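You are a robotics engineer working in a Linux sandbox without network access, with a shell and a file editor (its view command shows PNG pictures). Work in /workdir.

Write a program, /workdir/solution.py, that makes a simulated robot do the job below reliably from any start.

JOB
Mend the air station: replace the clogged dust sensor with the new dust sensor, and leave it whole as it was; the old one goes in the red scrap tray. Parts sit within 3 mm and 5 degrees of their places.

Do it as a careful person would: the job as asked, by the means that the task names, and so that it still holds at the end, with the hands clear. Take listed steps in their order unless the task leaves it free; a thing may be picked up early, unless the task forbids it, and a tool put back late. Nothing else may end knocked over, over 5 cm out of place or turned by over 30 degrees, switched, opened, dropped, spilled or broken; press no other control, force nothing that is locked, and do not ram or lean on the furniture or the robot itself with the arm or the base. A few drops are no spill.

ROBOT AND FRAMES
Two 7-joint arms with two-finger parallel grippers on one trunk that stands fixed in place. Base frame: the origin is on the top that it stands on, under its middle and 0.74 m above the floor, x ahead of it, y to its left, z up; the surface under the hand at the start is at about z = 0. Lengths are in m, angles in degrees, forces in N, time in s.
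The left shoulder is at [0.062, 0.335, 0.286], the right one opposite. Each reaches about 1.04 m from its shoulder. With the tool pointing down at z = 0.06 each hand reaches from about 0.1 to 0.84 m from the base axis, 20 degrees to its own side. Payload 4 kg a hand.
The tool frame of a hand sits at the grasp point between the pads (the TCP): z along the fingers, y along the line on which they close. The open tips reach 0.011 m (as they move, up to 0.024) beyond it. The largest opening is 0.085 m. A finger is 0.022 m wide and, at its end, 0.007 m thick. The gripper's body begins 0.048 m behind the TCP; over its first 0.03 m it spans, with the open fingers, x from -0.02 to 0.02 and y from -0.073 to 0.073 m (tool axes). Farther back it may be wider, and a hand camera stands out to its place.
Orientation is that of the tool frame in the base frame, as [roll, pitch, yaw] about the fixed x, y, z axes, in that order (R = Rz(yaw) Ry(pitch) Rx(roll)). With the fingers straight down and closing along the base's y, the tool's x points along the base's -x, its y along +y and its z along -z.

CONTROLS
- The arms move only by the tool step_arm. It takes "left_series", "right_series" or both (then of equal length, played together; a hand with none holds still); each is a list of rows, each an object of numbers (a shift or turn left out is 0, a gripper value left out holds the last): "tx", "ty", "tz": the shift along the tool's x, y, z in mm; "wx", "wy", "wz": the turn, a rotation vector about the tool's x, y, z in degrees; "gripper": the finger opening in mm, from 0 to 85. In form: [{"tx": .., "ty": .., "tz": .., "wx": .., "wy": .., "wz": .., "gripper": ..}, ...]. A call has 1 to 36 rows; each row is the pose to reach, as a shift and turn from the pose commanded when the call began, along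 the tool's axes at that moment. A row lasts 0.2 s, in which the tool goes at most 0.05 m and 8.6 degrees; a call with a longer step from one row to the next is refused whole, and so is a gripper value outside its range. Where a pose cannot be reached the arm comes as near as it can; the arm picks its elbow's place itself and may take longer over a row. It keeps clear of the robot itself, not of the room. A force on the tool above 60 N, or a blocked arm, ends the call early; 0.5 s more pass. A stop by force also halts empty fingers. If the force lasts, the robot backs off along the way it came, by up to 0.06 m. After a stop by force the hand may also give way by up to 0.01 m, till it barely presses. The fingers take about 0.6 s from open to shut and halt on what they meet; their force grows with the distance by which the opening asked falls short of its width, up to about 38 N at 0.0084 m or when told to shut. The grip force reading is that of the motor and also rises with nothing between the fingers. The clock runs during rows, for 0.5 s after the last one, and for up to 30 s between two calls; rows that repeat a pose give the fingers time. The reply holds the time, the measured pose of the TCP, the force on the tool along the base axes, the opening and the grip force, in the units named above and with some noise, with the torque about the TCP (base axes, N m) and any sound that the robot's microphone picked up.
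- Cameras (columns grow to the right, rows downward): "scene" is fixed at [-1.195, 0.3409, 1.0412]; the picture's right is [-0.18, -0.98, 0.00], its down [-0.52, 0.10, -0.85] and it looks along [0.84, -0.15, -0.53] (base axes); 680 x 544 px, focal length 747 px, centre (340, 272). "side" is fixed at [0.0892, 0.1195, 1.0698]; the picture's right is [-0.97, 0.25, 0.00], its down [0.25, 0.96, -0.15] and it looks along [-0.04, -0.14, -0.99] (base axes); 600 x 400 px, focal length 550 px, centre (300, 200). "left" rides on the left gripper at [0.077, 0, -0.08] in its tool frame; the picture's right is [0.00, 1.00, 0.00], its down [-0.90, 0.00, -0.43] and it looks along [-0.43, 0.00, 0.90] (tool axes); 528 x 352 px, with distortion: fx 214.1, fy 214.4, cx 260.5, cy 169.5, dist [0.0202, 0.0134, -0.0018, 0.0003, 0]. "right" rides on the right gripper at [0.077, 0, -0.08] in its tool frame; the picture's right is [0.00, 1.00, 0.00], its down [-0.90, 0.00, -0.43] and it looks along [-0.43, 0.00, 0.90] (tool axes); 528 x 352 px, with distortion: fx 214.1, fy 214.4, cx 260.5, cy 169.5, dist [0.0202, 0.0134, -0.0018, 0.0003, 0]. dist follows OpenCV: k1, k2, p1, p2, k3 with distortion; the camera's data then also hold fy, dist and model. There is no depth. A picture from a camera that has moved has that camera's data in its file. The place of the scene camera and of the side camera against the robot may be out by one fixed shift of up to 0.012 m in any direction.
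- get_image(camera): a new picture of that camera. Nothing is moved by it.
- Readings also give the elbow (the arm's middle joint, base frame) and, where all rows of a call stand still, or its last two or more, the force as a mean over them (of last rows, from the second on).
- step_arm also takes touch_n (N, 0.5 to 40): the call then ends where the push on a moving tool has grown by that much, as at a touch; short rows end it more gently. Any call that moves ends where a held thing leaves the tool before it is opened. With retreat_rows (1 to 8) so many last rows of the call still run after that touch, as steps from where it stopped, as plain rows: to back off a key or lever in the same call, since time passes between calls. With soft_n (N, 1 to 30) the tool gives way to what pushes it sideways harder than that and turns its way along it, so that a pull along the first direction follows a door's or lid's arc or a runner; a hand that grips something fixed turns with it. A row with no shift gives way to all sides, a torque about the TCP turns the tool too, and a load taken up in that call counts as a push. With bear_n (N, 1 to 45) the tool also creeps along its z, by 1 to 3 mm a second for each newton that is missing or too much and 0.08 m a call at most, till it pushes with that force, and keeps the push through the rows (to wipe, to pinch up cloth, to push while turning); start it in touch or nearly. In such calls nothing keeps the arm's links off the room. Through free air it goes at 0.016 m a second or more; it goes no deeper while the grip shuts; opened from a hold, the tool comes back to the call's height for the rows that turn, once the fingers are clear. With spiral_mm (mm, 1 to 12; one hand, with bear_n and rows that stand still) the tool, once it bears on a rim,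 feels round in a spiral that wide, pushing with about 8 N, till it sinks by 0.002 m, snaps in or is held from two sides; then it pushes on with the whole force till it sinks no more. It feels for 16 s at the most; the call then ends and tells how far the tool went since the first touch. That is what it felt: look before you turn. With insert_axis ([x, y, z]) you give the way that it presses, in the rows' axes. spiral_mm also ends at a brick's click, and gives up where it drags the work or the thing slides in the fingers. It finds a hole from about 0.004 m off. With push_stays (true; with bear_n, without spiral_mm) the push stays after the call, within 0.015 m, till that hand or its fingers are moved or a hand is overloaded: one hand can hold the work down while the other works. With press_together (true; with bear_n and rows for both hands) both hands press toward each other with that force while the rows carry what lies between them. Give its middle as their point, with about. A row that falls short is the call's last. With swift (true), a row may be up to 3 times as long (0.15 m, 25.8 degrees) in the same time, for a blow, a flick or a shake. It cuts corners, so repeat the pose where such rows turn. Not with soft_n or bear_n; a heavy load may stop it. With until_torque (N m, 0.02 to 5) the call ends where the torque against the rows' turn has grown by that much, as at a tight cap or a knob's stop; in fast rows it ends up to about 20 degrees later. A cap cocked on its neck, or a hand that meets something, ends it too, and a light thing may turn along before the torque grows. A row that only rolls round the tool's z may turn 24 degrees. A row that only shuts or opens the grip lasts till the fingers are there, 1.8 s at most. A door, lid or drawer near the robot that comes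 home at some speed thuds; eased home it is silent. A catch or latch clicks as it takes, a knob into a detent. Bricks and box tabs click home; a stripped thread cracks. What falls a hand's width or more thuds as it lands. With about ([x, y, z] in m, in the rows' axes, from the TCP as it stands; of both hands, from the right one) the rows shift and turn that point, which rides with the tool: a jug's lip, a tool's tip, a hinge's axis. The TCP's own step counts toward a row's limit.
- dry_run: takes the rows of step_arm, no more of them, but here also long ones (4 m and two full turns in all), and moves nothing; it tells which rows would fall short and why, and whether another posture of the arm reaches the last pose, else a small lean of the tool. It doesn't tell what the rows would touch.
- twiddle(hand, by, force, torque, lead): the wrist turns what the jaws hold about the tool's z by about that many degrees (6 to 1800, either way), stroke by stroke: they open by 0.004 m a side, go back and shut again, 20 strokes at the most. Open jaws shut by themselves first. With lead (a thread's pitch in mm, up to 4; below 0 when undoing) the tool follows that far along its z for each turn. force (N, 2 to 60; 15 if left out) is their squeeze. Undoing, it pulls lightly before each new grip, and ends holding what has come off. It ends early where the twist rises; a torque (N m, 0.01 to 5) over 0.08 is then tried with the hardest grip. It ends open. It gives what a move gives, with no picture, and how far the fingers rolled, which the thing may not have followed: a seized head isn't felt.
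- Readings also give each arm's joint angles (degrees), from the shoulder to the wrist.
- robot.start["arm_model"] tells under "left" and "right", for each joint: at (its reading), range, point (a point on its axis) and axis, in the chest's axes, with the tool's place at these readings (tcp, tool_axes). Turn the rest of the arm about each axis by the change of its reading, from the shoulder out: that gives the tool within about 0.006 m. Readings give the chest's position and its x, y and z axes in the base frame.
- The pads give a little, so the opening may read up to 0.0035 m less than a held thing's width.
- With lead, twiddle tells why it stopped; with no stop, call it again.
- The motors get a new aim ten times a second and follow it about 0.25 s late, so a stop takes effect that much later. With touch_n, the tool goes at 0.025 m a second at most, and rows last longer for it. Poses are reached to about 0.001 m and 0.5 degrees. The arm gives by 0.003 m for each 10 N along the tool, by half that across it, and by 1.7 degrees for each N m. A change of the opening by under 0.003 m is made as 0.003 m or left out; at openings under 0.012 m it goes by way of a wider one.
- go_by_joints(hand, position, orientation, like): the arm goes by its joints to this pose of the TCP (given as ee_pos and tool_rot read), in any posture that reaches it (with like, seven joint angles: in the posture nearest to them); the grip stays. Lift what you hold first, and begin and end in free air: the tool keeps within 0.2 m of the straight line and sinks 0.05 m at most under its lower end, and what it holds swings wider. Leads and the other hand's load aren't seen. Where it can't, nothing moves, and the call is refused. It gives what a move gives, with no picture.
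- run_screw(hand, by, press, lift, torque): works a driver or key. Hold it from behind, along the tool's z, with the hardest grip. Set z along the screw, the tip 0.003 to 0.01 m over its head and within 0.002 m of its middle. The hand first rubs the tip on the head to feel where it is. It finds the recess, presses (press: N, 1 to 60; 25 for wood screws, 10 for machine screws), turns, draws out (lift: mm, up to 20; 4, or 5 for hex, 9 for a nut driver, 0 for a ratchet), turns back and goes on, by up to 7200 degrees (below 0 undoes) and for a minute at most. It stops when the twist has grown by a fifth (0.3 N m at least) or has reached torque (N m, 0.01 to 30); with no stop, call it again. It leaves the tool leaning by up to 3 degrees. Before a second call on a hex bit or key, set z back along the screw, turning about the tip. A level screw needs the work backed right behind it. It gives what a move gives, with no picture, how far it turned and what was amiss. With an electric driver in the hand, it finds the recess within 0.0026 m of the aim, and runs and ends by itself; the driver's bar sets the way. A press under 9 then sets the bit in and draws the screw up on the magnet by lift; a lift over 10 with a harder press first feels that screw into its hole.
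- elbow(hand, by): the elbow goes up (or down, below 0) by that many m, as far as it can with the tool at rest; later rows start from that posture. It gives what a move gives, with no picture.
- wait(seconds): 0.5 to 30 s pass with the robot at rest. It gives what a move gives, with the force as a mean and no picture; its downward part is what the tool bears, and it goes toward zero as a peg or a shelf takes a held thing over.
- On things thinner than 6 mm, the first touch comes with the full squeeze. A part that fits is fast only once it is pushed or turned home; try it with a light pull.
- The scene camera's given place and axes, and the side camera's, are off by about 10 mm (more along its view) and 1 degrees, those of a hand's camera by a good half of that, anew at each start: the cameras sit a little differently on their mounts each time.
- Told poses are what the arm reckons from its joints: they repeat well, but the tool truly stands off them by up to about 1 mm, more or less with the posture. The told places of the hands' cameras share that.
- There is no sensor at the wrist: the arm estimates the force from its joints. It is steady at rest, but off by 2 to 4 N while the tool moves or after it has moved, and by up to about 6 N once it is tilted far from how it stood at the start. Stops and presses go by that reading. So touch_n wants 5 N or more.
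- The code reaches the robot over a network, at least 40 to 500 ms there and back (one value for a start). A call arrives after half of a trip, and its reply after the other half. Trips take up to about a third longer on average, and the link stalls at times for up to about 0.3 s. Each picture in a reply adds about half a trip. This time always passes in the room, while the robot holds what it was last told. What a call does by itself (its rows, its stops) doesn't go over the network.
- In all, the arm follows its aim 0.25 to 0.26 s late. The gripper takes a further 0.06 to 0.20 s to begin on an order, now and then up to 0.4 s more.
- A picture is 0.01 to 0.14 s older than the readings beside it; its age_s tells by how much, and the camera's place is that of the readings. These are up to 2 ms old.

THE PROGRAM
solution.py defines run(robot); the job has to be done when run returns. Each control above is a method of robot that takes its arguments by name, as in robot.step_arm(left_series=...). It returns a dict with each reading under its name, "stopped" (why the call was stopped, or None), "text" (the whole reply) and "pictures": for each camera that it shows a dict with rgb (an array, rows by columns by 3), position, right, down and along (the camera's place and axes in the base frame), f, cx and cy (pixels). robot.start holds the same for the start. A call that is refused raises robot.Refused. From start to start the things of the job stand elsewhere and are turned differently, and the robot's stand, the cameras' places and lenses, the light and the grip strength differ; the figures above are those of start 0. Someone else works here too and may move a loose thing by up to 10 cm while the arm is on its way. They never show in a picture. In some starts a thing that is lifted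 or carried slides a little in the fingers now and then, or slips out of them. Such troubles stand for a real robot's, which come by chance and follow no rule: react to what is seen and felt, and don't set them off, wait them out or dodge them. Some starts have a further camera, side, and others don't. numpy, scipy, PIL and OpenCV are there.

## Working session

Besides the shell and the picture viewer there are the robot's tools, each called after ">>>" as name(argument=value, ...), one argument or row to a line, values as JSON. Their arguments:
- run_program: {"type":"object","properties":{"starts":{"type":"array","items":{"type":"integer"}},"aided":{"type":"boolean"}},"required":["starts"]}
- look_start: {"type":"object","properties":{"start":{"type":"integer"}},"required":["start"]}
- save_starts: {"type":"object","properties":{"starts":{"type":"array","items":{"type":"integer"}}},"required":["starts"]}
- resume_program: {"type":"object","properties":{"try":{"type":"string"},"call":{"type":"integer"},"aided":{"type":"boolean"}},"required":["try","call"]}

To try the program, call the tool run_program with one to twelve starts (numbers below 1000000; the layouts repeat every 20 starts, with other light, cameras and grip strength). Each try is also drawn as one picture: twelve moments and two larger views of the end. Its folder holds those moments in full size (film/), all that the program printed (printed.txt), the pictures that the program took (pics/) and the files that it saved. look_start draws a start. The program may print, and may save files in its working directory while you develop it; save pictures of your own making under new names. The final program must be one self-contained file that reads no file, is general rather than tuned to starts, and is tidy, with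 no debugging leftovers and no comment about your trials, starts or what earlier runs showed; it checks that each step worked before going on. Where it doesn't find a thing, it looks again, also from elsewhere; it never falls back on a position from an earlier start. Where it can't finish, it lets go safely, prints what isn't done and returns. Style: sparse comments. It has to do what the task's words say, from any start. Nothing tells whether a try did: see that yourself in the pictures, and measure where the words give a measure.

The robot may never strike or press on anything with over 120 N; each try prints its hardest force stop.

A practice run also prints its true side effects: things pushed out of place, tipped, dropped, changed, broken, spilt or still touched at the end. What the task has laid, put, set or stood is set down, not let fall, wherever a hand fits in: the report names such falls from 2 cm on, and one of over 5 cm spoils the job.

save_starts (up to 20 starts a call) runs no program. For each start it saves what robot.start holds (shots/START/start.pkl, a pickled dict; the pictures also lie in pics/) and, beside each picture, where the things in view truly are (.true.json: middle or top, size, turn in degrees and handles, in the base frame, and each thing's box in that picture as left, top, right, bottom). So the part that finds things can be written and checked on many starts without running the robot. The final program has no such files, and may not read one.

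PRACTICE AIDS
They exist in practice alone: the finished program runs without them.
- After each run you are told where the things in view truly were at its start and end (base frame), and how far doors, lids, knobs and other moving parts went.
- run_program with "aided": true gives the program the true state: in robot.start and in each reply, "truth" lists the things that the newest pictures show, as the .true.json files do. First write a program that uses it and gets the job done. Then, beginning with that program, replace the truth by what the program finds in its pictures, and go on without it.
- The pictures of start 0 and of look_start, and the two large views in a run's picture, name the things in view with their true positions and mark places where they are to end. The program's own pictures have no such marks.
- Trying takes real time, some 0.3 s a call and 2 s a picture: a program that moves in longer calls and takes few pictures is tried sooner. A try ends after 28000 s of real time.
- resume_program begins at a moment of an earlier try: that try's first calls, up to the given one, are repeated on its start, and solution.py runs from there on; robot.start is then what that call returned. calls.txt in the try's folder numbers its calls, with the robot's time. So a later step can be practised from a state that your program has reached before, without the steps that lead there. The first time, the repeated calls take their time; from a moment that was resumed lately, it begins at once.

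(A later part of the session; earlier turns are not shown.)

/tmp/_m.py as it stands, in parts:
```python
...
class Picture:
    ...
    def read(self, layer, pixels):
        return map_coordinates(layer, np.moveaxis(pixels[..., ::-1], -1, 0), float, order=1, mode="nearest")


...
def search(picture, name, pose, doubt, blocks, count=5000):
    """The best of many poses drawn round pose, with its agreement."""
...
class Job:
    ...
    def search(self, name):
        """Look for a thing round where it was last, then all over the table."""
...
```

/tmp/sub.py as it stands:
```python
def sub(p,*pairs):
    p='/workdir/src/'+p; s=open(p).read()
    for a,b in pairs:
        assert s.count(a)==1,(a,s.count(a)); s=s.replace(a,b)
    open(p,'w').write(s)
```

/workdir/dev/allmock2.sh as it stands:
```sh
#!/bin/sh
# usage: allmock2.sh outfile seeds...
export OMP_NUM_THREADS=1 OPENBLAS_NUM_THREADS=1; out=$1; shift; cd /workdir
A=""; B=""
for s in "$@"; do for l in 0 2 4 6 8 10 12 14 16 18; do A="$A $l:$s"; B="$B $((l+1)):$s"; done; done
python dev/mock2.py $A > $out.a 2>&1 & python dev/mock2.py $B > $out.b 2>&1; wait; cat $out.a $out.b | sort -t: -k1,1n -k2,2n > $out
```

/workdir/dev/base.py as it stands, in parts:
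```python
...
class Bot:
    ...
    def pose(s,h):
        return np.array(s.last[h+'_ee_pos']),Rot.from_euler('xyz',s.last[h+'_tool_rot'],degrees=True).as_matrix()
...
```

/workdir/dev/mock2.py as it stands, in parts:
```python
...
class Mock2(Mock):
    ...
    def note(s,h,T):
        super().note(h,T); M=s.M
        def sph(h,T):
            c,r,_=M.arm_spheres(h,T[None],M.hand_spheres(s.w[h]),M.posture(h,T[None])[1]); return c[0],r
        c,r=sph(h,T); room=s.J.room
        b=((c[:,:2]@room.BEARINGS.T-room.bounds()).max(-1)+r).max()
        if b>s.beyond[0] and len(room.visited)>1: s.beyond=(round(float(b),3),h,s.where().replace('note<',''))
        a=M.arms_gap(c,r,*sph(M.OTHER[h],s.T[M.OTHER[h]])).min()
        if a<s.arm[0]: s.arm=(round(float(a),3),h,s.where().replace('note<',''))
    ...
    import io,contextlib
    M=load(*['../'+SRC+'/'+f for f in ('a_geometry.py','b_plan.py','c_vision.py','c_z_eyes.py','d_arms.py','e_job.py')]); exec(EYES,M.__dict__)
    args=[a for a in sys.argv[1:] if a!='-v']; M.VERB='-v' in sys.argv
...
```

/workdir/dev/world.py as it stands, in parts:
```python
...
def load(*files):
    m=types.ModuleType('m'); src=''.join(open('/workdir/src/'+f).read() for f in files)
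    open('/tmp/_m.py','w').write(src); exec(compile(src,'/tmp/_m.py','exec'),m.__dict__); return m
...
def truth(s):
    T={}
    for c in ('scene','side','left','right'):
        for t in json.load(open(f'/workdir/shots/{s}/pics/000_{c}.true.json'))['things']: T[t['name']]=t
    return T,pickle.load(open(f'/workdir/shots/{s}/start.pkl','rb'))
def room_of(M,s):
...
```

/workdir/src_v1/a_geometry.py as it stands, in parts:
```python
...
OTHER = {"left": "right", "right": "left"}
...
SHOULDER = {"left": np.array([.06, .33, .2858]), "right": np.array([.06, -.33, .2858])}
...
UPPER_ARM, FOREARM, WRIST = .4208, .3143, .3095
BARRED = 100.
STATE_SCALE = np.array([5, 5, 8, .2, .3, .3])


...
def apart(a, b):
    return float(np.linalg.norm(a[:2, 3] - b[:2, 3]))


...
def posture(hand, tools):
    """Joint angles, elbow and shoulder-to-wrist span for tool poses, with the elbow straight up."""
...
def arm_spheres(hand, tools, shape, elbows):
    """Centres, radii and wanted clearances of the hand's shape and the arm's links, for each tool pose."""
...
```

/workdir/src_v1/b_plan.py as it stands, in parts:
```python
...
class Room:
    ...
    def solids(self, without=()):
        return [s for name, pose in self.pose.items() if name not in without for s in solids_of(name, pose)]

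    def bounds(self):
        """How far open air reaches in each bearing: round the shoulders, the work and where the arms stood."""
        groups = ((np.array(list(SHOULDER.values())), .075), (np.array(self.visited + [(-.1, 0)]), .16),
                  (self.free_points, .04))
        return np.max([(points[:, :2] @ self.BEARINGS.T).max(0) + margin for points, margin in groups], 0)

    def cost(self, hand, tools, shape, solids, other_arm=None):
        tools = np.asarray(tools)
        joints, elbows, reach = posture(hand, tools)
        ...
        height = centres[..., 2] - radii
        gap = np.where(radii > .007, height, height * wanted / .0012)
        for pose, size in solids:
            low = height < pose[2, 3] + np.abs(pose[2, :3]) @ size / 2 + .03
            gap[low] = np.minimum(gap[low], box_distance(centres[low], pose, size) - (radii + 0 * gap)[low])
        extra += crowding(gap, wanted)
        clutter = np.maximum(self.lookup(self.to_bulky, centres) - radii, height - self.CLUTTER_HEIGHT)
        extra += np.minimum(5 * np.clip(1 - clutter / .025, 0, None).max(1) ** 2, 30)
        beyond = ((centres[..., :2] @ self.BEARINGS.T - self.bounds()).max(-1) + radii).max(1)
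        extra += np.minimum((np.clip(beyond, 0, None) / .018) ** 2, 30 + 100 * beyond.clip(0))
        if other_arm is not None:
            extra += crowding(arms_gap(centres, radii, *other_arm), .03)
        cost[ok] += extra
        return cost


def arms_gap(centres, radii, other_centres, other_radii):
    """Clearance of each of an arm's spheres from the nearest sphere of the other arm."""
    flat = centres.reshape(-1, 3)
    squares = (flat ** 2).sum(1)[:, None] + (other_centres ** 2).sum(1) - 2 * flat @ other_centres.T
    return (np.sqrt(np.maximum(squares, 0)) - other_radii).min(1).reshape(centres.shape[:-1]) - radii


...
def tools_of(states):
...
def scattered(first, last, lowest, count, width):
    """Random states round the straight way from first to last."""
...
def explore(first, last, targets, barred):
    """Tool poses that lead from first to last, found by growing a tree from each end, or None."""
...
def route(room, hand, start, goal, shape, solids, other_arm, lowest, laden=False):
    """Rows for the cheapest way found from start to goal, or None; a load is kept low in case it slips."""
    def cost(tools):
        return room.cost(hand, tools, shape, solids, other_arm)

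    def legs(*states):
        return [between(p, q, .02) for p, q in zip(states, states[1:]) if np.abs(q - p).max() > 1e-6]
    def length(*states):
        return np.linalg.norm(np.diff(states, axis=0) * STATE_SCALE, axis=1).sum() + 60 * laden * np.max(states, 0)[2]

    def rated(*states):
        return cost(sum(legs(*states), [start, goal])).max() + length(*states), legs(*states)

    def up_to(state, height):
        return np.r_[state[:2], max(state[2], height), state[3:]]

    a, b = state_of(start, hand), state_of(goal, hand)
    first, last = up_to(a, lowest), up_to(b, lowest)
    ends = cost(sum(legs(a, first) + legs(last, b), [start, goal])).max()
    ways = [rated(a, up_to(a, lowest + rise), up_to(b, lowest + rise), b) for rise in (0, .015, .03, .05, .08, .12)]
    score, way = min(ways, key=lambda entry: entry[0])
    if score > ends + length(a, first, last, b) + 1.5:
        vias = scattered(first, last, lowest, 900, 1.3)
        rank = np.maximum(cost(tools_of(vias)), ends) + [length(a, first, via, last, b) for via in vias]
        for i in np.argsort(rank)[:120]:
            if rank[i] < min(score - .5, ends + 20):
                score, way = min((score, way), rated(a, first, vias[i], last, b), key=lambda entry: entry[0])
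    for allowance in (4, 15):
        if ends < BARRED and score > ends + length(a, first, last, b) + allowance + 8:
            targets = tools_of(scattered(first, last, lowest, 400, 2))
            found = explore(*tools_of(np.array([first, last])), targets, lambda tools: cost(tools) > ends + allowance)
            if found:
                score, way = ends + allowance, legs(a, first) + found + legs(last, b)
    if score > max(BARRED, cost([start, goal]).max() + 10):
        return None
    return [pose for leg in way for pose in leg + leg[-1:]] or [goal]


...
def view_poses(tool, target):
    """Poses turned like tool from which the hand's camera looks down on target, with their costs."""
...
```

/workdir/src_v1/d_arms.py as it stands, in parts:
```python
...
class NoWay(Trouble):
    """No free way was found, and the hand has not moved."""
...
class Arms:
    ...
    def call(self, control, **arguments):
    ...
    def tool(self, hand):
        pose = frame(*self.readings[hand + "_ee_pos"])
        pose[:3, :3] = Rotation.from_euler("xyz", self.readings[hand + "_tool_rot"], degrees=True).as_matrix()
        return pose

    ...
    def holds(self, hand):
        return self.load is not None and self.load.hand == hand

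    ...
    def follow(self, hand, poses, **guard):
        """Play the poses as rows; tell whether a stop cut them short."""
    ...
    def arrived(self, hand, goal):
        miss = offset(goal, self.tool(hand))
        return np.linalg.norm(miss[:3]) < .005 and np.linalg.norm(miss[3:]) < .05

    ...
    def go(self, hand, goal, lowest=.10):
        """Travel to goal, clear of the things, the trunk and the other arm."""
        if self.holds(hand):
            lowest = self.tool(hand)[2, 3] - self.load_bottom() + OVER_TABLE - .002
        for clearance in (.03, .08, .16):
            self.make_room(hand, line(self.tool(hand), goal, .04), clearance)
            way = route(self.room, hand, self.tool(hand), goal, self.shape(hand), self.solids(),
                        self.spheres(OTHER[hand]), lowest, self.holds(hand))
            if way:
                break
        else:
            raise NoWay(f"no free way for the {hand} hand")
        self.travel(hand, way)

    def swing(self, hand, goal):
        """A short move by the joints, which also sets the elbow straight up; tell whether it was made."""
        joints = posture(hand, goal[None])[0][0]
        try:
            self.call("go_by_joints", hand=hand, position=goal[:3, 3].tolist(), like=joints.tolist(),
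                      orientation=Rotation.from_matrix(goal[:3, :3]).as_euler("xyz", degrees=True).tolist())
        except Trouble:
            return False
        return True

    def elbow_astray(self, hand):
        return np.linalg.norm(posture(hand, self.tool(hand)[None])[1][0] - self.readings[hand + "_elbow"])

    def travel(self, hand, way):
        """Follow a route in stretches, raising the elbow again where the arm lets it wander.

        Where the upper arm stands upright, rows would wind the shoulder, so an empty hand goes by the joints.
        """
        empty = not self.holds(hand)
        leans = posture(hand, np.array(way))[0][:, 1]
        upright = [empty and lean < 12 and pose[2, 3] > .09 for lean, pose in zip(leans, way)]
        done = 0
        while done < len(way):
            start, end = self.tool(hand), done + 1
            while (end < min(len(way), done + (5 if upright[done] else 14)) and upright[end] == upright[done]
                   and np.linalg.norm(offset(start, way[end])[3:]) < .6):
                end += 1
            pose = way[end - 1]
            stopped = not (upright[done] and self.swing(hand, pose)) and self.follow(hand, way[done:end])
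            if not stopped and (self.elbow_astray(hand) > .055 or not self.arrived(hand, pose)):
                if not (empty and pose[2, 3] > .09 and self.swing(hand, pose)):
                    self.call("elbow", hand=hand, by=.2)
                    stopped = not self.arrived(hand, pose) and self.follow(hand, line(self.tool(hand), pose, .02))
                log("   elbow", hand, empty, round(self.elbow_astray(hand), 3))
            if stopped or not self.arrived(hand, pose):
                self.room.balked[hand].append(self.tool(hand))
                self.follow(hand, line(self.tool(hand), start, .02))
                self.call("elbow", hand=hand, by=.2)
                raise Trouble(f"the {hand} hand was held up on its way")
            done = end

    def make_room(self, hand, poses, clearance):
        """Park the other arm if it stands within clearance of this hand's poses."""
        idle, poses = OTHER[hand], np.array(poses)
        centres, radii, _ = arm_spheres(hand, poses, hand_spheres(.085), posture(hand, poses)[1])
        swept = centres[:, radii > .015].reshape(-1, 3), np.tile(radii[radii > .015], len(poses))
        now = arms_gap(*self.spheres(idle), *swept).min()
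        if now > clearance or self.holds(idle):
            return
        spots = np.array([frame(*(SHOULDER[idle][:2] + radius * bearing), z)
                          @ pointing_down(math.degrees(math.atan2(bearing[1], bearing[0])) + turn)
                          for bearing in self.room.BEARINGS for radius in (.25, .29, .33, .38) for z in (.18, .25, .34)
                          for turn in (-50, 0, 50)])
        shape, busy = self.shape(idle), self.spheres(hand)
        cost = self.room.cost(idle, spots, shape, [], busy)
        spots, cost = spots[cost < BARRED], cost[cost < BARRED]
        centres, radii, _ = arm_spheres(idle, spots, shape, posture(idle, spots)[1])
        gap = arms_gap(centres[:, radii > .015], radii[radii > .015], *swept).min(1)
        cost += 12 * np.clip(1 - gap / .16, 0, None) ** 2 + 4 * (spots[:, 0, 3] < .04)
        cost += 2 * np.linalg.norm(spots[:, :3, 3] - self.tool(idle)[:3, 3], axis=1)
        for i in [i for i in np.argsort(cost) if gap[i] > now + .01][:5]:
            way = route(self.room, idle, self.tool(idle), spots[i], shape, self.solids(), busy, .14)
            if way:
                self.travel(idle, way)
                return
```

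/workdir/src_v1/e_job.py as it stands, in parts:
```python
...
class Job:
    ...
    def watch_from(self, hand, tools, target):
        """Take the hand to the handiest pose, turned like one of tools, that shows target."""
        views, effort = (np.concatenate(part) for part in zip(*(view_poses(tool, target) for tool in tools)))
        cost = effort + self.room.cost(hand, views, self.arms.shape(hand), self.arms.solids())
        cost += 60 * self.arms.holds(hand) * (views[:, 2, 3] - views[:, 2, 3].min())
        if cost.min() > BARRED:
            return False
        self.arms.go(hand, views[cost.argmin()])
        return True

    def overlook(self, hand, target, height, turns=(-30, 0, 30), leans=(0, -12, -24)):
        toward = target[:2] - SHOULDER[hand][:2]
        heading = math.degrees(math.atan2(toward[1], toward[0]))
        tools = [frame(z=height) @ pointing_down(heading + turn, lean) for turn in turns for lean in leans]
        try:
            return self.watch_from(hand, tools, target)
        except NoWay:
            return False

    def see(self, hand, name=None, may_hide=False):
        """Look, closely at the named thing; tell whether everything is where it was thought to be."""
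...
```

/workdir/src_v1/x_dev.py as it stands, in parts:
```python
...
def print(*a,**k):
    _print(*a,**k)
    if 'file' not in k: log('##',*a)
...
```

```bash
cd /workdir && cat src/c_z_eyes.py
```

```text
# ---------------------------------------------------------------- keeping track

# Boxes round a finger: size in x, y, z, how far behind the tip, how far out from the pad.
FINGER_BOXES = ((.024, .009, .038, .018, .001), (.034, .022, .026, .040, .003), (.042, .060, .060, .075, .004))


def is_seated(seat, pose):
    miss = offset(seat, pose)
    return np.linalg.norm(miss[:2]) < .003 and miss[2] < .0028 and np.linalg.norm(miss[3:]) < math.radians(4.5)


class Eyes:
    """A Kalman filter over the things' poses and over how the two hand cameras sit on their mounts."""
    PART = {key: slice(6 * i, 6 * i + 6) for i, key in enumerate(HANDS + tuple(SIZE))}

    def __init__(self, arms, room):
        self.arms, self.room = arms, room
        self.mount = {hand: np.eye(4) for hand in HANDS}
        self.doubt = np.zeros((6 * len(self.PART),) * 2)
        for hand in HANDS:
            self.distrust(hand)
        self.on = {"old": "base", "bar": "base", "hood": "base"}
        self.missing, self.unseen = set(SIZE), set(SIZE)
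        self.changes, self.alarms = 0, []
        self.load_seen = False
        self.hand = self.picture = None
        room.pose.update({name: frame(z=.006 + SEAT[name] if name in self.on else SIZE[name][2] / 2) for name in SIZE})
        for name in self.on:
            self.loosen([name], spread(.4, .4, 0, 0, 0, .4))

    # -- who carries whom

    def carrier(self, name):
        return self.on.get(name, name)

    def group(self, name):
        return [other for other in self.room.pose if self.carrier(other) == self.carrier(name)]

    def face(self, name):
        """The thing whose edges tell where this one is."""
        return "hood" if self.carrier(name) == self.carrier("hood") else self.carrier(name)

    def held(self, name):
        return self.arms.load is not None and self.arms.load.name == name

    def loosen(self, names, doubt, about=None):
        """Let these things have moved as one, by doubt in the axes of the first or of about."""
        about = self.room.pose[names[0]] if about is None else about
        spread_out = np.zeros((len(self.doubt), 6))
        for name in names:
            spread_out[self.PART[name]] = carried(np.linalg.inv(self.room.pose[name]) @ about)
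        self.doubt += spread_out @ doubt @ spread_out.T

    def jostle(self, name, shift, turn):
        self.loosen(self.group(name), spread(shift, shift, 0, 0, 0, turn), frame(*self.room.pose[name][:3, 3]))

    def forget(self, name):
        self.doubt[self.PART[name]] = self.doubt[:, self.PART[name]] = 0

    def lose(self, name):
        self.missing |= set(self.group(name))
        self.changes += 1

    def miss(self, name):
        """A thing doesn't show where it should. If it has turned up there before, another has moved to hide it."""
        pose = self.room.pose[name]
        repeats = sum(other == name and apart(pose, was) < .005 for other, was in self.alarms)
        self.alarms.append((name, pose))
        loose = [other for other in SEAT if other not in self.on and other != name and not self.held(other)]
        for suspect in ([name], loose, [])[min(repeats, 2)]:
            self.lose(suspect)

    def detach(self, name):
        """The thing is in the fingers now, centred between them."""
        self.jostle(name, 1, 1)
        self.on.pop(name, None)
        self.forget(name)
        tool = self.room.pose[name] @ np.linalg.inv(self.arms.load.pose)
        self.loosen([name], spread(2, .25, 2, .4, 1.5, .3), tool)

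    def attach(self, name, carrier, pose):
        """The thing has been let go at pose, on carrier or on the table."""
        self.room.pose[name] = pose
        self.forget(name)
        if carrier:
            self.on[name] = carrier
            copy = np.eye(len(self.doubt))
            copy[self.PART[name], self.PART[carrier]] = carried(np.linalg.inv(pose) @ self.room.pose[carrier])
            self.doubt = copy @ self.doubt @ copy.T
            self.jostle(carrier, 1, 1)
        play = .5 if carrier == "base" else 2.5
        self.loosen([name], spread(play, play, 0, 0, 0, play), frame(*pose[:3, 3]))

    def distrust(self, hand):
        self.doubt[self.PART[hand], self.PART[hand]] += spread(4.5, 4.5, 4.5, .5, .5, .5)

    def unsure(self, hand):
        """How badly the sideways place of the hand's camera is known."""
        return math.sqrt(np.linalg.eigvalsh(self.doubt[self.PART[hand], self.PART[hand]][:3, :3])[-1])

    # -- one picture

    def snap(self, hand):
        picture = Picture(self.arms.call("get_image", camera=hand)["pictures"][hand])
        way = offset(self.picture.told, picture.told) if hand == self.hand else np.ones(6)
        drift = .55 * math.sqrt(min(np.linalg.norm(way * [5, 5, 5, 1, 1, 1]), 1))
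        self.hand, self.picture = hand, picture
        resting = [name for name in self.room.pose if not self.held(name)]
        self.loosen(resting, spread(drift, drift, 0, 0, 0, drift / 6), frame(*picture.told[:3, 3]))

    def camera(self):
        return self.picture.told @ self.mount[self.hand]

    def blocks(self, name=None):
        """The boxes that may hide the thing, in the camera's frame."""
        boxes = []
        for other, pose in self.room.pose.items():
            inside = name == "hood" and self.carrier(name) == self.carrier(other) or (other, name) == ("tray", "old")
            if other != name and other not in self.missing and not inside:
                boxes += [(part, size + .002) for part, size in solids_of(other, pose)]
        if name == "base":
            boxes += solids_of(name, self.room.pose[name])[3:]
        tool, opening = self.arms.tool(self.hand), self.arms.opening(self.hand)
        for side, (x, y, z, back, gap) in itertools.product((-1, 1), FINGER_BOXES):
            middle = frame(0, side * (opening / 2 + gap + y / 2), tip_depth(opening) - back)
            boxes.append((tool @ middle, np.array([x, y, z])))
        centres, radii = self.arms.spheres(OTHER[self.hand])
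        boxes += [(frame(*centre), np.full(3, 1.8 * radius)) for centre, radius in zip(centres, radii) if radius > .01]
        boxes += [(frame(z=.045), np.array([.1, .1, .09])), (frame(-.025, 0, .1025), np.array([.19, .058, .027])),
                  (frame(-.04, 0, .26), np.array([.12, .05, .3]))]
        back = np.linalg.inv(self.camera())
        return [(back @ pose, size) for pose, size in boxes]

    def expect(self, name):
        """A thing's pose in the camera's frame, its dependence on the state, and its covariance."""
        pose = np.linalg.inv(self.camera()) @ self.room.pose[name]
        link = np.zeros((6, len(self.doubt)))
        link[:, self.PART[name]], link[:, self.PART[self.hand]] = np.eye(6), -carried(np.linalg.inv(pose))
        return pose, link, link @ self.doubt @ link.T

    def surprise(self, name, fit):
        """What the fit says against what was expected, the covariance of that, and its squared size."""
        pose, _, doubt = self.expect(name)
        sight = np.r_[pose[:3, 3] @ pose[:3, :3], 0, 0, 0]
        lateral, tilt = .12 + .8 * np.linalg.norm(sight), .4 + 12 * sight @ sight
        bias = spread(lateral, lateral, lateral + .2, tilt, tilt, .2) + np.outer(sight, sight) * .004 ** 2
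        doubt = doubt + 2 * fit.doubt + bias
        news = offset(pose, fit.pose) + fit.rest
        return news, doubt, news @ np.linalg.solve(doubt, news)

    def absorb(self, name, fit):
        news, doubt, size = self.surprise(name, fit)
        gain = self.doubt @ self.expect(name)[1].T @ np.linalg.inv(doubt * max(size / 16, 1))
        step = gain @ news
        self.doubt = self.doubt - gain @ (doubt * max(size / 16, 1)) @ gain.T
        for hand in HANDS:
            self.mount[hand] = self.mount[hand] @ motion(step[self.PART[hand]])
        for other, pose in self.room.pose.items():
            self.room.pose[other] = pose @ motion(step[self.PART[other]])
            if self.held(other):
                self.arms.load.pose = self.arms.load.pose @ motion(step[self.PART[other]])

    def follow(self, name, slack):
        """Fit a thing near where it is expected."""
        pose, _, doubt = self.expect(name)
        return best_fit(self.picture, name, pose, doubt + slack, self.blocks(name), 2500)

    def patches(self, name):
        """The middles of the patches of a thing's colour, as rays, with their areas at unit distance."""
        mask = np.max([self.picture.tinted(TINT[part]) for part in (self.group(name) if name == "base" else [name])], 0)
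        mask = cv2.morphologyEx(mask, cv2.MORPH_OPEN, np.ones((2, 2)))
        mask = cv2.morphologyEx(mask, cv2.MORPH_CLOSE, np.ones((9, 9)))
        mask = cv2.morphologyEx(mask, cv2.MORPH_OPEN, np.ones((4, 4)))
        for contour in cv2.findContours(mask, cv2.RETR_EXTERNAL, cv2.CHAIN_APPROX_SIMPLE)[0]:
            patch = cv2.moments(cv2.convexHull(contour))
            if patch["m00"] > 120:
                ray = self.picture.ray((patch["m10"] / patch["m00"], patch["m01"] / patch["m00"]))
                length = np.linalg.norm(ray)
                yield self.camera()[:3, :3] @ ray / length, patch["m00"] / self.picture.focal.prod() / length ** 3

    def candidates(self, name, lies, slack, near=lambda point: True):
        """Fits of the thing to each patch of its colour; a lie is an attitude, raised to the height of the middle."""
        picture, camera, blocks = self.picture, self.camera(), self.blocks(name)
        mount_doubt, fits = self.doubt[self.PART[self.hand], self.PART[self.hand]], []
        faces = np.prod(SIZE[name]) / SIZE[name] / (2.2 if name == "base" else 1)
        for ray, area in self.patches(name):
            tries = []
            for lie in lies if ray[2] < -.35 else ():
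                distance = (lie[2, 3] - camera[2, 3]) / ray[2]
                middle = camera[:3, 3] + distance * ray
                likeness = area * distance ** 2 / (np.abs(lie[2, :3]) @ faces)
                if distance > .75 or not .3 < likeness < 2.8 or not near(middle):
                    continue
                for yaw in range(0, 180 if np.abs(lie[2, :3]).max() > .999 else 360, 15):
                    lying = frame(*middle[:2], yaw=yaw) @ lie
                    pose = np.linalg.inv(camera) @ lying
                    turn, view = carried(np.linalg.inv(lying) @ frame(*middle)), carried(np.linalg.inv(pose))
                    doubt = turn @ slack @ turn.T + view @ mount_doubt @ view.T
                    tries.append((*search(picture, name, pose, doubt, blocks, 900), doubt))
            for _, pose, doubt in sorted(tries, key=lambda entry: -entry[0])[:2 + len(lies) // 2]:
                fits.append(best_fit(picture, name, pose, doubt, blocks))
        return fits

    def relocate(self, name, fit):
        """Shift a thing, and what it carries, over the table to where the fit has it."""
        was, now = self.room.pose[name], self.camera() @ fit.pose
        if name in self.unseen:
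            self.room.visited.append(tuple(now[:2, 3]))
        eye = self.camera()[:3, 3]
        middle = eye + (now[:3, 3] - eye) * (eye[2] - was[2, 3]) / (eye[2] - now[2, 3])
        turn = math.degrees(Rotation.from_matrix(now[:3, :3] @ was[:3, :3].T).as_rotvec()[2])
        if was[2, 2] > .9:
            turn = wrap(turn, 180)
            fit.pose = fit.pose if (now[:3, 0] @ (frame(yaw=turn) @ was)[:3, 0]) > 0 else fit.pose @ frame(yaw=180)
        shift = frame(*middle[:2], yaw=turn) @ frame(*-was[:2, 3])
        for other in self.group(name):
            self.room.pose[other] = shift @ self.room.pose[other]
        self.jostle(name, 20, 20)
        self.missing -= set(self.group(name))
        self.unseen -= set(self.group(name))
        self.absorb(name, fit)
        self.changes += apart(was, self.room.pose[name]) > .008 or abs(turn) > 8

    def check(self, name, closely):
        """Confirm a thing where it should be, or find where it went; tell whether it was seen."""
        known, was = name not in self.missing, self.room.pose[name]
        loose = name in SEAT and name not in self.on and name not in self.unseen
        if loose and not known:
            return self.find(name)
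        if loose and closely and tilt_of(was @ levelled(was) if name == "hood" else was) > 5 and self.find(name):
            return True
        fit = None if name in self.unseen else self.follow(name, spread(2.5, 2.5, 1, 1, 1, 2.5))
        support = .45 if name == "hood" and tilt_of(was) > 45 else .6
        if known and fit.sound(support, .15, .25) and self.surprise(name, fit)[2] < (24 if closely else 100):
            if closely:
                self.absorb(name, fit)
            return True
        lie = frame(z=was[2, 3]) if was[2, 2] > .99 else frame(*-was[:2, 3]) @ was
        fits = self.candidates(name, [lie], spread(6, 6, .7, .7, .7, 6))
        fits = [found for found in fits if found.sound(.72, .45, .45)]
        if fit and fit.sound(.7, .25, .3):
            fits.append(fit)
        if fits:
            self.relocate(name, max(fits, key=lambda found: found.support))
            return True
        if known and fit.share > .5 and fit.colour < .2:
            self.miss(name)
        return loose and closely and self.find(name)

    def find(self, name):
        """Look for a part that may have fallen: on the table any way up, or perched on other things."""
        def lies(turns, floors):
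            return [raised(turn, floor + half_height(name, turn)) for turn in turns for floor in floors]

        def perched(point):
            return any(box_distance(point, self.room.pose[other], SIZE[other] + [0, 0, .2]) < SIZE[name][0] / 2
                       for other in SIZE if other != name and other not in self.missing)

        level = [tipped(0, 0), tipped(0, 90), tipped(0, 180)] + [tipped(1, 90)] * (name != "bar")
        aslant = level + [tipped(axis, angle + flip) for axis in (0, 1) for angle in (20, 42, 66) for flip in (0, 180)]
        fits = self.candidates(name, lies(level, [0]), spread(6, 6, .7, .7, .7, 6))
        fits = [fit for fit in fits if fit.sound(.7, .45, .45)]
        if not any(fit.support > .8 and not perched((self.camera() @ fit.pose)[:3, 3]) for fit in fits):
            leaning = self.candidates(name, lies(aslant, (.004, .02, .04)), spread(6, 6, 6, 8, 8, 6), perched)
            fits += [fit for fit in leaning if perched((self.camera() @ fit.pose)[:3, 3])]
        log("find", name, sorted([(round(f.support, 2), round(f.evidence), round(f.share, 2), round(f.colour, 2)) for f in fits])[::-1][:4])
        fits = [fit for fit in fits if fit.sound(.66, .45, .45)]
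        if not fits:
            return False
        most = max(fit.support for fit in fits)
        best = max((fit for fit in fits if fit.support > most - .08), key=lambda fit: fit.evidence)
        flips = [frame(yaw=yaw) @ tipped(0, roll) for yaw in (0, 180) for roll in (0, 180)]
        blocks = self.blocks(name)
        twins = [best] + [Fit(self.picture, name, best.pose @ flip, spread(2, 2, 2, 2, 2, 2), blocks) for flip in flips]
        last = np.linalg.inv(self.camera()) @ self.room.pose[name]
        self.settle(name, max(twins, key=lambda twin: twin.evidence - np.linalg.norm(offset(last, twin.pose)[3:])))
        return True

    def settle(self, name, fit):
        """Note a part that has been found: in its seat, in the tray, flat on the table or anyhow."""
        pose = self.camera() @ fit.pose
        upright = pose @ levelled(pose)
        level = frame(*pose[:2, 3], yaw=yaw_of(upright)) @ levelled(pose).T
        floor = pose[2, 3] - half_height(name, level)
        level = raised(level, half_height(name, level))
        seats = [self.room.pose["base"] @ frame(z=SEAT[name], yaw=yaw) @ tipped(0, roll)
                 for yaw in (0, 180) for roll in ((0, 180) if name == "bar" else (0,))]
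        seats = [seat for seat in seats if is_seated(seat, pose)]
        moved = offset(self.room.pose[name], pose)
        self.changes += bool(seats) or np.linalg.norm(moved[:3]) > .008 or np.linalg.norm(moved[3:]) > .2
        self.missing.discard(name)
        if seats:
            self.attach(name, "base", seats[0])
        elif name == "old" and tilt_of(upright) < 8 and floor < .009 and self.in_tray(pose):
            self.attach(name, "tray", raised(level, TRAY_FLOOR))
            self.changes += 1
        else:
            flat = half_height(name, pose) - half_height(name, level) < .002 and floor < .004 and not self.in_tray(pose)
            self.attach(name, None, level if flat else pose)
            self.loosen([name], spread(4, 4, 4, 6, 6, 6) * (not flat))
            self.absorb(name, fit)
        log("settle", name, self.on.get(name), np.round(pose[:3, 3], 4), round(tilt_of(pose)), round(tilt_of(upright)), round(floor, 4))

    def in_tray(self, pose):
        return (np.abs(offset(self.room.pose["tray"], pose)[:2]) < SIZE["tray"][:2] / 2 - .014).all()

    def check_load(self):
        """Measure how the held thing sits in the fingers."""
        load = self.arms.load
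        tool = self.room.pose[load.name] @ np.linalg.inv(load.pose)
        self.loosen([load.name], spread(3, .05, 3, .05, 2, .05), tool)
        turn = carried(np.linalg.inv(load.pose))
        fit = self.follow(load.name, turn @ spread(5, .5, 4, .5, 4, .5) @ turn.T)
        self.load_seen = fit.support > .5
        if self.load_seen:
            self.absorb(load.name, fit)

    def look_at_load(self):
        self.snap(self.arms.load.hand)
        self.check_load()

    def look(self, hand, wanted=()):
        """Take a picture and check every thing against it, the wanted ones closely; tell which were seen."""
        self.snap(hand)
        seen = set()
        if self.arms.holds(hand):
            self.check_load()
        faces = [self.face(name) for name in wanted]
        for name in dict.fromkeys(faces + [self.face(name) for name in SIZE]):
            if not self.held(name) and name == self.face(name) and self.check(name, name in faces):
                seen |= set(self.group(name))
        self.chart_table()
        return seen

    def confirm(self, hand, name):
        """See that a part lies where it was let go; if it doesn't, it has to be found anew."""
        if name not in self.look(hand, [name]):
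            self.lose(name)
        elif self.face(name) != name:
            fit = self.follow(name, spread(2, 2, 2, 3, 3, 3))
            pose = self.camera() @ fit.pose
            log("confirm", name, round(fit.support, 2), round(fit.share, 2), round(fit.colour, 2), np.round(offset(self.room.pose[name], pose) * [1e3, 1e3, 1e3, 57, 57, 57], 1))
            if self.on[name] == "tray":
                placed = self.in_tray(pose) and pose[2, 3] < .03
            else:
                placed = is_seated(self.room.pose[name], pose)
            if not (placed and fit.sound(.75 if name == "new" else .4, .1, .3)):
                del self.on[name]
                self.lose(name)

    def chart_table(self):
        """Note where the last picture shows bare table and where it shows something else."""
        picture = self.picture
        light, warm, green, _ = picture.tints
        shade = .12 * np.clip(1 - light, 0, 1) ** 2
        steep = np.abs(cv2.GaussianBlur(picture.slopes[LIGHT].real, (0, 0), 1)
                       + 1j * cv2.GaussianBlur(picture.slopes[LIGHT].imag, (0, 0), 1)) / (light + .1)
        plain = (light > .42) & (warm < .05) & (warm > -.055 - shade) & (np.abs(green) < .03) & (steep < .035)
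        points = place(np.linalg.inv(self.camera()), self.room.cell_points().reshape(-1, 3))
        seen = picture.shows(points, [(pose, size + .008) for pose, size in self.blocks()])
        seen &= np.linalg.norm(points, axis=1) < 2.2 * self.camera()[2, 3]
        bare = picture.read(plain.astype(np.uint8), picture.project(points)) > .7
        self.room.note_table((seen & bare).reshape(Room.CELLS), (seen & ~bare).reshape(Room.CELLS))
```

```bash
cd /workdir && export OMP_NUM_THREADS=1 OPENBLAS_NUM_THREADS=1 && cat > /tmp/e.py <<'E'
exec(open('/tmp/sub.py').read())
sub('a_geometry.py',("BARRED = 100.\n","BARRED = 100.\nLEEWAY = .045\n"))
sub('b_plan.py',
('''    def bounds(self):
        """How far open air reaches in each bearing: round the shoulders, the work and where the arms stood."""
        groups = ((np.array(list(SHOULDER.values())), .075), (np.array(self.visited + [(-.1, 0)]), .16),
                  (self.free_points, .04))
        return np.max([(points[:, :2] @ self.BEARINGS.T).max(0) + margin for points, margin in groups], 0)

    def cost(self, hand, tools, shape, solids, other_arm=None):
''','''    def beyond(self, centres, radii):
        """How far an arm sticks out of the air known to be open: round shoulders, work and where the arms stood."""
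        groups = ((np.array(list(SHOULDER.values())), .075), (np.array(self.visited + [(-.1, 0)]), .16),
                  (self.free_points, .04))
        bounds = np.max([(points[:, :2] @ self.BEARINGS.T).max(0) + margin for points, margin in groups], 0)
        return ((centres[..., :2] @ self.BEARINGS.T - bounds).max(-1) + radii).max(1).clip(0)

    def cost(self, hand, tools, shape, solids, other_arm=None, leeway=np.inf):
'''),
('''        beyond = ((centres[..., :2] @ self.BEARINGS.T - self.bounds()).max(-1) + radii).max(1)
        extra += np.minimum((np.clip(beyond, 0, None) / .018) ** 2, 30 + 100 * beyond.clip(0))
''','''        beyond = self.beyond(centres, radii)
        extra += np.minimum((beyond / .018) ** 2, 30 + 100 * beyond) + BARRED * (beyond > leeway)
'''),
('''        return room.cost(hand, tools, shape, solids, other_arm)

    def legs''','''        return room.cost(hand, tools, shape, solids, other_arm, leeway)

    def spheres(tools):
        return arm_spheres(hand, np.array(tools), shape, posture(hand, np.array(tools))[1])[:2]

    def legs'''),
('''    def rated(*states):
        return cost(sum(legs(*states), [start, goal])).max() + length(*states), legs(*states)
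''','''    def rated(*vias):
        middle = legs(first, *vias, last)
        return max(cost(sum(middle, tops)).max(), ends) + length(first, *vias, last), middle
'''),
('''    ends = cost(sum(legs(a, first) + legs(last, b), [start, goal])).max()
    ways = [rated(a, up_to(a, lowest + rise), up_to(b, lowest + rise), b) for rise in (0, .015, .03, .05, .08, .12)]
    score, way = min(ways, key=lambda entry: entry[0])
    if score > ends + length(a, first, last, b) + 1.5:
        vias = scattered(first, last, lowest, 900, 1.3)
        rank = np.maximum(cost(tools_of(vias)), ends) + [length(a, first, via, last, b) for via in vias]
        for i in np.argsort(rank)[:120]:
            if rank[i] < min(score - .5, ends + 20):
                score, way = min((score, way), rated(a, first, vias[i], last, b), key=lambda entry: entry[0])
    for allowance in (4, 15):
        if ends < BARRED and score > ends + length(a, first, last, b) + allowance + 8:
            targets = tools_of(scattered(first, last, lowest, 400, 2))
            found = explore(*tools_of(np.array([first, last])), targets, lambda tools: cost(tools) > ends + allowance)
            if found:
                score, way = ends + allowance, legs(a, first) + found + legs(last, b)
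    if score > max(BARRED, cost([start, goal]).max() + 10):
        return None
    return [pose for leg in way for pose in leg + leg[-1:]] or [goal]
''','''    tops = list(tools_of(np.array([first, last])))
    uprights = sum(legs(a, first) + legs(last, b), [start, goal])
    leeway = max(LEEWAY, room.beyond(*spheres(uprights)).max() + .01)
    if cost(uprights).max() > max(BARRED, cost([start, goal]).max() + 10):
        return None
    ends = max(min(cost(uprights).max(), 20), cost(tops).max())
    ways = [rated(up_to(a, lowest + rise), up_to(b, lowest + rise)) for rise in (0, .015, .03, .05, .08, .12)]
    score, way = min(ways, key=lambda entry: entry[0])
    if score > ends + length(first, last) + 1.5:
        vias = scattered(first, last, lowest, 900, 1.3)
        rank = np.maximum(cost(tools_of(vias)), ends) + [length(first, via, last) for via in vias]
        for i in np.argsort(rank)[:120]:
            if rank[i] < min(score - .5, ends + 20):
                score, way = min((score, way), rated(vias[i]), key=lambda entry: entry[0])
    for allowance in (4, 15):
        if ends < BARRED and score > ends + length(first, last) + allowance + 8:
            targets = tools_of(scattered(first, last, lowest, 400, 2))
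            found = explore(*tops, targets, lambda tools: cost(tools) > ends + allowance)
            if found:
                score, way = ends + allowance, found
    rows = [pose for leg in legs(a, first) + way + legs(last, b) for pose in leg + leg[-1:]] or [goal]
    gaps = arms_gap(*spheres([start] + rows), *other_arm).min(1)
    return rows if score < max(BARRED, ends + 10) and gaps.min() > min(.003, gaps[0] - .002) else None
'''))
sub('d_arms.py',
('''        else:
            raise NoWay(f"no free way for the {hand} hand")
''','''        else:
            self.room.balked[hand].append(goal)
            raise NoWay(f"no free way for the {hand} hand")
'''),
('''        """A short move by the joints, which also sets the elbow straight up; tell whether it was made."""
        joints = posture(hand, goal[None])[0][0]
        try:
            self.call("go_by_joints", hand=hand, position=goal[:3, 3].tolist(), like=joints.tolist(),
                      orientation=Rotation.from_matrix(goal[:3, :3]).as_euler("xyz", degrees=True).tolist())
        except Trouble:
            return False
        return True
''','''        """A short move by the joints, which also sets the elbow straight up; its reply, or None if refused."""
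        joints = posture(hand, goal[None])[0][0]
        angles = Rotation.from_matrix(goal[:3, :3]).as_euler("xyz", degrees=True)
        with contextlib.suppress(Trouble):
            return self.call("go_by_joints", hand=hand, position=goal[:3, 3].tolist(), orientation=angles.tolist(),
                             like=joints.tolist())
'''),
('''            stopped = not (upright[done] and self.swing(hand, pose)) and self.follow(hand, way[done:end])
            if not stopped and (self.elbow_astray(hand) > .055 or not self.arrived(hand, pose)):
                if not (empty and pose[2, 3] > .09 and self.swing(hand, pose)):
''','''            swung = upright[done] and self.swing(hand, pose)
            stopped = swung["stopped"] if swung else self.follow(hand, way[done:end])
            if not stopped and (self.elbow_astray(hand) > .055 or not self.arrived(hand, pose)):
                if not (empty and pose[2, 3] > .09 and self.swing(hand, pose)):
'''),
('''                          for bearing in self.room.BEARINGS for radius in (.25, .29, .33, .38) for z in (.18, .25, .34)
                          for turn in (-50, 0, 50)])
        shape, busy = self.shape(idle), self.spheres(hand)
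        cost = self.room.cost(idle, spots, shape, [], busy)
''','''                          for bearing in self.room.BEARINGS for radius in (.25, .29, .33, .38, .44, .5)
                          for z in (.18, .25, .34) for turn in (-50, 0, 50)])
        shape, busy = self.shape(idle), self.spheres(hand)
        cost = self.room.cost(idle, spots, shape, [], busy, LEEWAY)
'''),
('''        for i in [i for i in np.argsort(cost) if gap[i] > now + .01][:5]:
            way = route(self.room, idle, self.tool(idle), spots[i], shape, self.solids(), busy, .14)
            if way:
                self.travel(idle, way)
                return
''','''        spots = [spots[i] for i in np.argsort(cost) if gap[i] > now + .01]
        for _ in range(4):
            way = spots and route(self.room, idle, self.tool(idle), spots[0], shape, self.solids(), busy, .14)
            if way:
                self.travel(idle, way)
                return
            spots = [spot for spot in spots if apart(spot, spots[0]) > .06]
'''))
sub('e_job.py',
('''        """Take the hand to the handiest pose, turned like one of tools, that shows target."""
        views, effort = (np.concatenate(part) for part in zip(*(view_poses(tool, target) for tool in tools)))
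        cost = effort + self.room.cost(hand, views, self.arms.shape(hand), self.arms.solids())
        cost += 60 * self.arms.holds(hand) * (views[:, 2, 3] - views[:, 2, 3].min())
        if cost.min() > BARRED:
            return False
        self.arms.go(hand, views[cost.argmin()])
        return True
''','''        """Take the hand to the handiest pose, turned like one of tools, that shows target; tell whether it went."""
        arms = self.arms
        views, effort = (np.concatenate(part) for part in zip(*(view_poses(tool, target) for tool in tools)))
        fixed_arm = arms.spheres(OTHER[hand]) if arms.holds(OTHER[hand]) else None
        cost = effort + self.room.cost(hand, views, arms.shape(hand), arms.solids(), fixed_arm, LEEWAY)
        cost += 60 * arms.holds(hand) * (views[:, 2, 3] - views[:, 2, 3].min())
        if cost.min() < BARRED:
            with contextlib.suppress(NoWay):
                arms.go(hand, views[cost.argmin()])
                return True
        return False
'''),
('''        try:
            return self.watch_from(hand, tools, target)
        except NoWay:
            return False
''','''        return self.watch_from(hand, tools, target)
'''))
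E
python /tmp/e.py && sed -i 's/        b=((c\[:,:2\]@room.BEARINGS.T-room.bounds()).max(-1)+r).max()/        b=room.beyond(c[None],r)[0] if hasattr(room,"beyond") else ((c[:,:2]@room.BEARINGS.T-room.bounds()).max(-1)+r).max()/' dev/mock2.py && python /tmp/case400.py; grep -h "swing" runs/039_*/trace.txt | grep -v "\] $" | cut -c1-400 | awk 'length>200' | head
```

```text
route right [ 0.26 -0.12  0.18  0.79 -0.   -0.  ] [ 0.25 -0.01  0.24  1.75  0.    0.  ] ends [0. 0.] way (9, np.float64(0.0)) armgap 0.033 0.0s
trouble found no way to put the new sensor down
route right [ 0.25 -0.01  0.24  1.75 -0.   -0.  ] [ 0.22 -0.09  0.33  0.55  0.    0.  ] ends [0.  1.3] way (11, np.float64(1.3)) armgap 0.012 0.0s
trouble found no way to put the new sensor down
route right [ 0.22 -0.09  0.33  0.55  0.    0.  ] [ 0.33 -0.06  0.34  0.79  0.    0.  ] ends [1.3 0.3] way (7, np.float64(0.3)) armgap 0.028 0.0s
route left [ 0.08 -0.07  0.08 -0.65 -0.    0.14] [ 0.07 -0.08  0.08 -0.65 -0.    0.14] ends [0. 0.] way (2, np.float64(0.0)) armgap 0.118 0.0s
route left [ 0.07 -0.08  0.08 -0.65 -0.    0.14] [ 0.1  -0.1   0.08 -0.65 -0.    0.14] ends [0. 0.] way (4, np.float64(0.0)) armgap 0.093 0.0s
set down new -0.0
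transfer new base 0.9 ('right', np.float64(0.034), 8)
route left [ 0.1  -0.1   0.08 -0.65 -0.    0.14] [ 0.34  0.25  0.18 -1.13  0.    0.  ] ends [0. 0.] way (28, np.float64(0.0)) armgap 0.03 0.0s
route right [ 0.33 -0.06  0.34  0.79  0.    0.  ] [ 0.09 -0.12  0.13  0.93  0.    0.14] ends [0.3 0. ] way (18, np.float64(0.1)) armgap 0.161 0.0s
route right [ 0.09 -0.12  0.13  0.93  0.    0.14] [ 0.1  -0.1   0.08  0.93  0.    0.14] ends [0. 0.] way (4, np.float64(0.0)) armgap 0.255 0.0s
[0.06  0.095 0.104] {0: ('left', 'make_room<reach<transfer', [0.23, 0.09, 0.16]), 1: ('right', 'swing<make_room<hover<put', [0.33, -0.06, 0.34]), 2: ('right', 'fingers<reach<transfer', [0.33, -0.06, 0.34])}
```

```bash
cd /workdir && cat /tmp/m_old.a /tmp/m_old.b | sort -t: -k1,1n -k2,2n > /tmp/m_old; (sh dev/allmock2.sh /tmp/m_new 0 1 2 3 4 5 6 7 8 9 >/dev/null 2>&1; echo done) 
```

```text
Still running in the background as job /tmp/bash_jobs.1000/a82d0d8f3c61 (pid 10953).
```

```bash
cd /workdir && wc -l /tmp/m_new; cat > dev/m2sum.py <<'E'
import sys,re
rows=open(sys.argv[1]).read().strip().split('\n')
import numpy as np
cpu=[int(re.search(r'cpu (\d+)',r)[1]) for r in rows if 'cpu' in r]; t=[int(re.search(r' t (\d+)',r)[1]) for r in rows if 'cpu' in r]
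print(len(rows),'cpu',np.mean(cpu),max(cpu),'t',np.mean(t),max(t))
for r in rows:
    m=re.search(r'env \[(.*?)\]',r)
    if not m: print(r); continue
    e=[float(x) for x in m[1].split()]
    b=float(re.search(r'beyond \(?([-\d.]+)',r)[1]); a=float(re.search(r'arm \(?([-\d.]+)',r)[1])
    if min(e)<.008 or b>.046 or a<.0025 or not r.endswith(' OK') or re.search(r'\. OK',r): print(r[:330])
E
python dev/m2sum.py /tmp/m_old; python dev/m2sum.py /tmp/m_new
```

```text
200 /tmp/m_new
80 cpu 13.6 18 t 264.425 323
0:2 cpu 8 t 267 env [0.033 0.091 0.093] beyond (0.196, 'left', 'make_room<hover<put') arm 0.014  OK
16:0 cpu 14 t 268 env [0.004 0.121 0.107] beyond 0.01 arm 0.016 [('left', 'note<feel<reach<transfer', [0.41, 0.05, 0.04])] OK
200 cpu 12.33 24 t 266.11 327
5:6 cpu 15 t 285 env [0.038 0.085 0.004] beyond 0.012 arm 0.017 [('right', 'note<swing<make_room<reach<transfer', [0.37, -0.16, 0.28])] OK
6:4 cpu 13 t 246 env [-0.002  0.098  0.151] beyond 0.007 arm 0.016 [('left', 'note<feel<reach<transfer', [0.45, 0.02, 0.03])] OK
11:8 cpu 10 t 236 env [0.002 0.067 0.165] beyond 0.023 arm (0.003, 'right', 'feel<open_station') [('left', 'note<feel<reach<transfer', [0.33, 0.04, 0.03])] OK
16:0 cpu 13 t 239 env [0.004 0.121 0.107] beyond 0.007 arm 0.016 [('left', 'note<feel<reach<transfer', [0.41, 0.05, 0.04])] OK
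```

```bash
cd /workdir && export OMP_NUM_THREADS=1 OPENBLAS_NUM_THREADS=1 && cat > /tmp/a.py <<'E'
import sys; sys.path.insert(0,'dev')
from world import *
M=load('a_geometry.py','b_plan.py')
for L in range(20):
    r,env,d=room_of(M,L); n,w=env['wall']; o=[]
    for s in [L]+[x for x in range(2001,2101) if x%20==L]:
        T,d=truth(s)
        o.append(round(w-max(np.dot(d[h+k],n) for h in M.HANDS for k in ('_ee_pos','_elbow')),3))
    print(L,o,'work',round(w-max(np.dot(v,n[:2]) for v in r.visited),3),'shoulder',round(w-M.SHOULDER['right']@n,3))
E
python /tmp/a.py
```

```text
0 [np.float64(0.187), np.float64(0.182), np.float64(0.178), np.float64(0.196), np.float64(0.194), np.float64(0.181)] work 0.299 shoulder 0.174
1 [np.float64(0.179), np.float64(0.195), np.float64(0.194), np.float64(0.187), np.float64(0.196), np.float64(0.175)] work 0.29 shoulder 0.175
2 [np.float64(0.108), np.float64(0.094), np.float64(0.204), np.float64(0.124), np.float64(0.182), np.float64(0.196)] work 0.26 shoulder 0.224
3 [np.float64(0.235), np.float64(0.23), np.float64(0.238), np.float64(0.233), np.float64(0.158), np.float64(0.223)] work 0.283 shoulder 0.64
4 [np.float64(0.247), np.float64(0.165), np.float64(0.244), np.float64(0.162), np.float64(0.246), np.float64(0.251)] work 0.23 shoulder 0.64
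5 [np.float64(0.056), np.float64(0.202), np.float64(0.054), np.float64(0.216), np.float64(0.217), np.float64(0.217)] work 0.26 shoulder 0.224
6 [np.float64(0.204), np.float64(0.215), np.float64(0.259), np.float64(0.243), np.float64(0.263), np.float64(0.199)] work 0.272 shoulder 0.64
7 [np.float64(0.147), np.float64(0.132), np.float64(0.133), np.float64(0.21), np.float64(0.15), np.float64(0.12)] work 0.272 shoulder 0.224
8 [np.float64(0.244), np.float64(0.161), np.float64(0.132), np.float64(0.161), np.float64(0.11), np.float64(0.157)] work 0.329 shoulder 0.64
9 [np.float64(0.145), np.float64(0.128), np.float64(0.139), np.float64(0.126), np.float64(0.131), np.float64(0.128)] work 0.27 shoulder 0.125
10 [np.float64(0.153), np.float64(0.206), np.float64(0.2), np.float64(0.209), np.float64(0.15), np.float64(0.216)] work 0.291 shoulder 0.224
11 [np.float64(0.158), np.float64(0.197), np.float64(0.157), np.float64(0.158), np.float64(0.243), np.float64(0.254)] work 0.314 shoulder 0.64
12 [np.float64(0.219), np.float64(0.201), np.float64(0.152), np.float64(0.148), np.float64(0.204), np.float64(0.228)] work 0.28 shoulder 0.224
13 [np.float64(0.242), np.float64(0.264), np.float64(0.224), np.float64(0.251), np.float64(0.22), np.float64(0.232)] work 0.31 shoulder 0.64
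14 [np.float64(0.191), np.float64(0.251), np.float64(0.241), np.float64(0.17), np.float64(0.157), np.float64(0.161)] work 0.26 shoulder 0.64
15 [np.float64(0.203), np.float64(0.217), np.float64(0.226), np.float64(0.231), np.float64(0.229), np.float64(0.214)] work 0.28 shoulder 0.224
16 [np.float64(0.209), np.float64(0.235), np.float64(0.237), np.float64(0.24), np.float64(0.203), np.float64(0.214)] work 0.273 shoulder 0.64
17 [np.float64(0.208), np.float64(0.217), np.float64(0.218), np.float64(0.225), np.float64(0.206), np.float64(0.216)] work 0.304 shoulder 0.224
18 [np.float64(0.197), np.float64(0.095), np.float64(0.105), np.float64(0.13), np.float64(0.197), np.float64(0.104)] work 0.304 shoulder 0.224
19 [np.float64(0.201), np.float64(0.223), np.float64(0.203), np.float64(0.226), np.float64(0.153), np.float64(0.205)] work 0.295 shoulder 0.224
```

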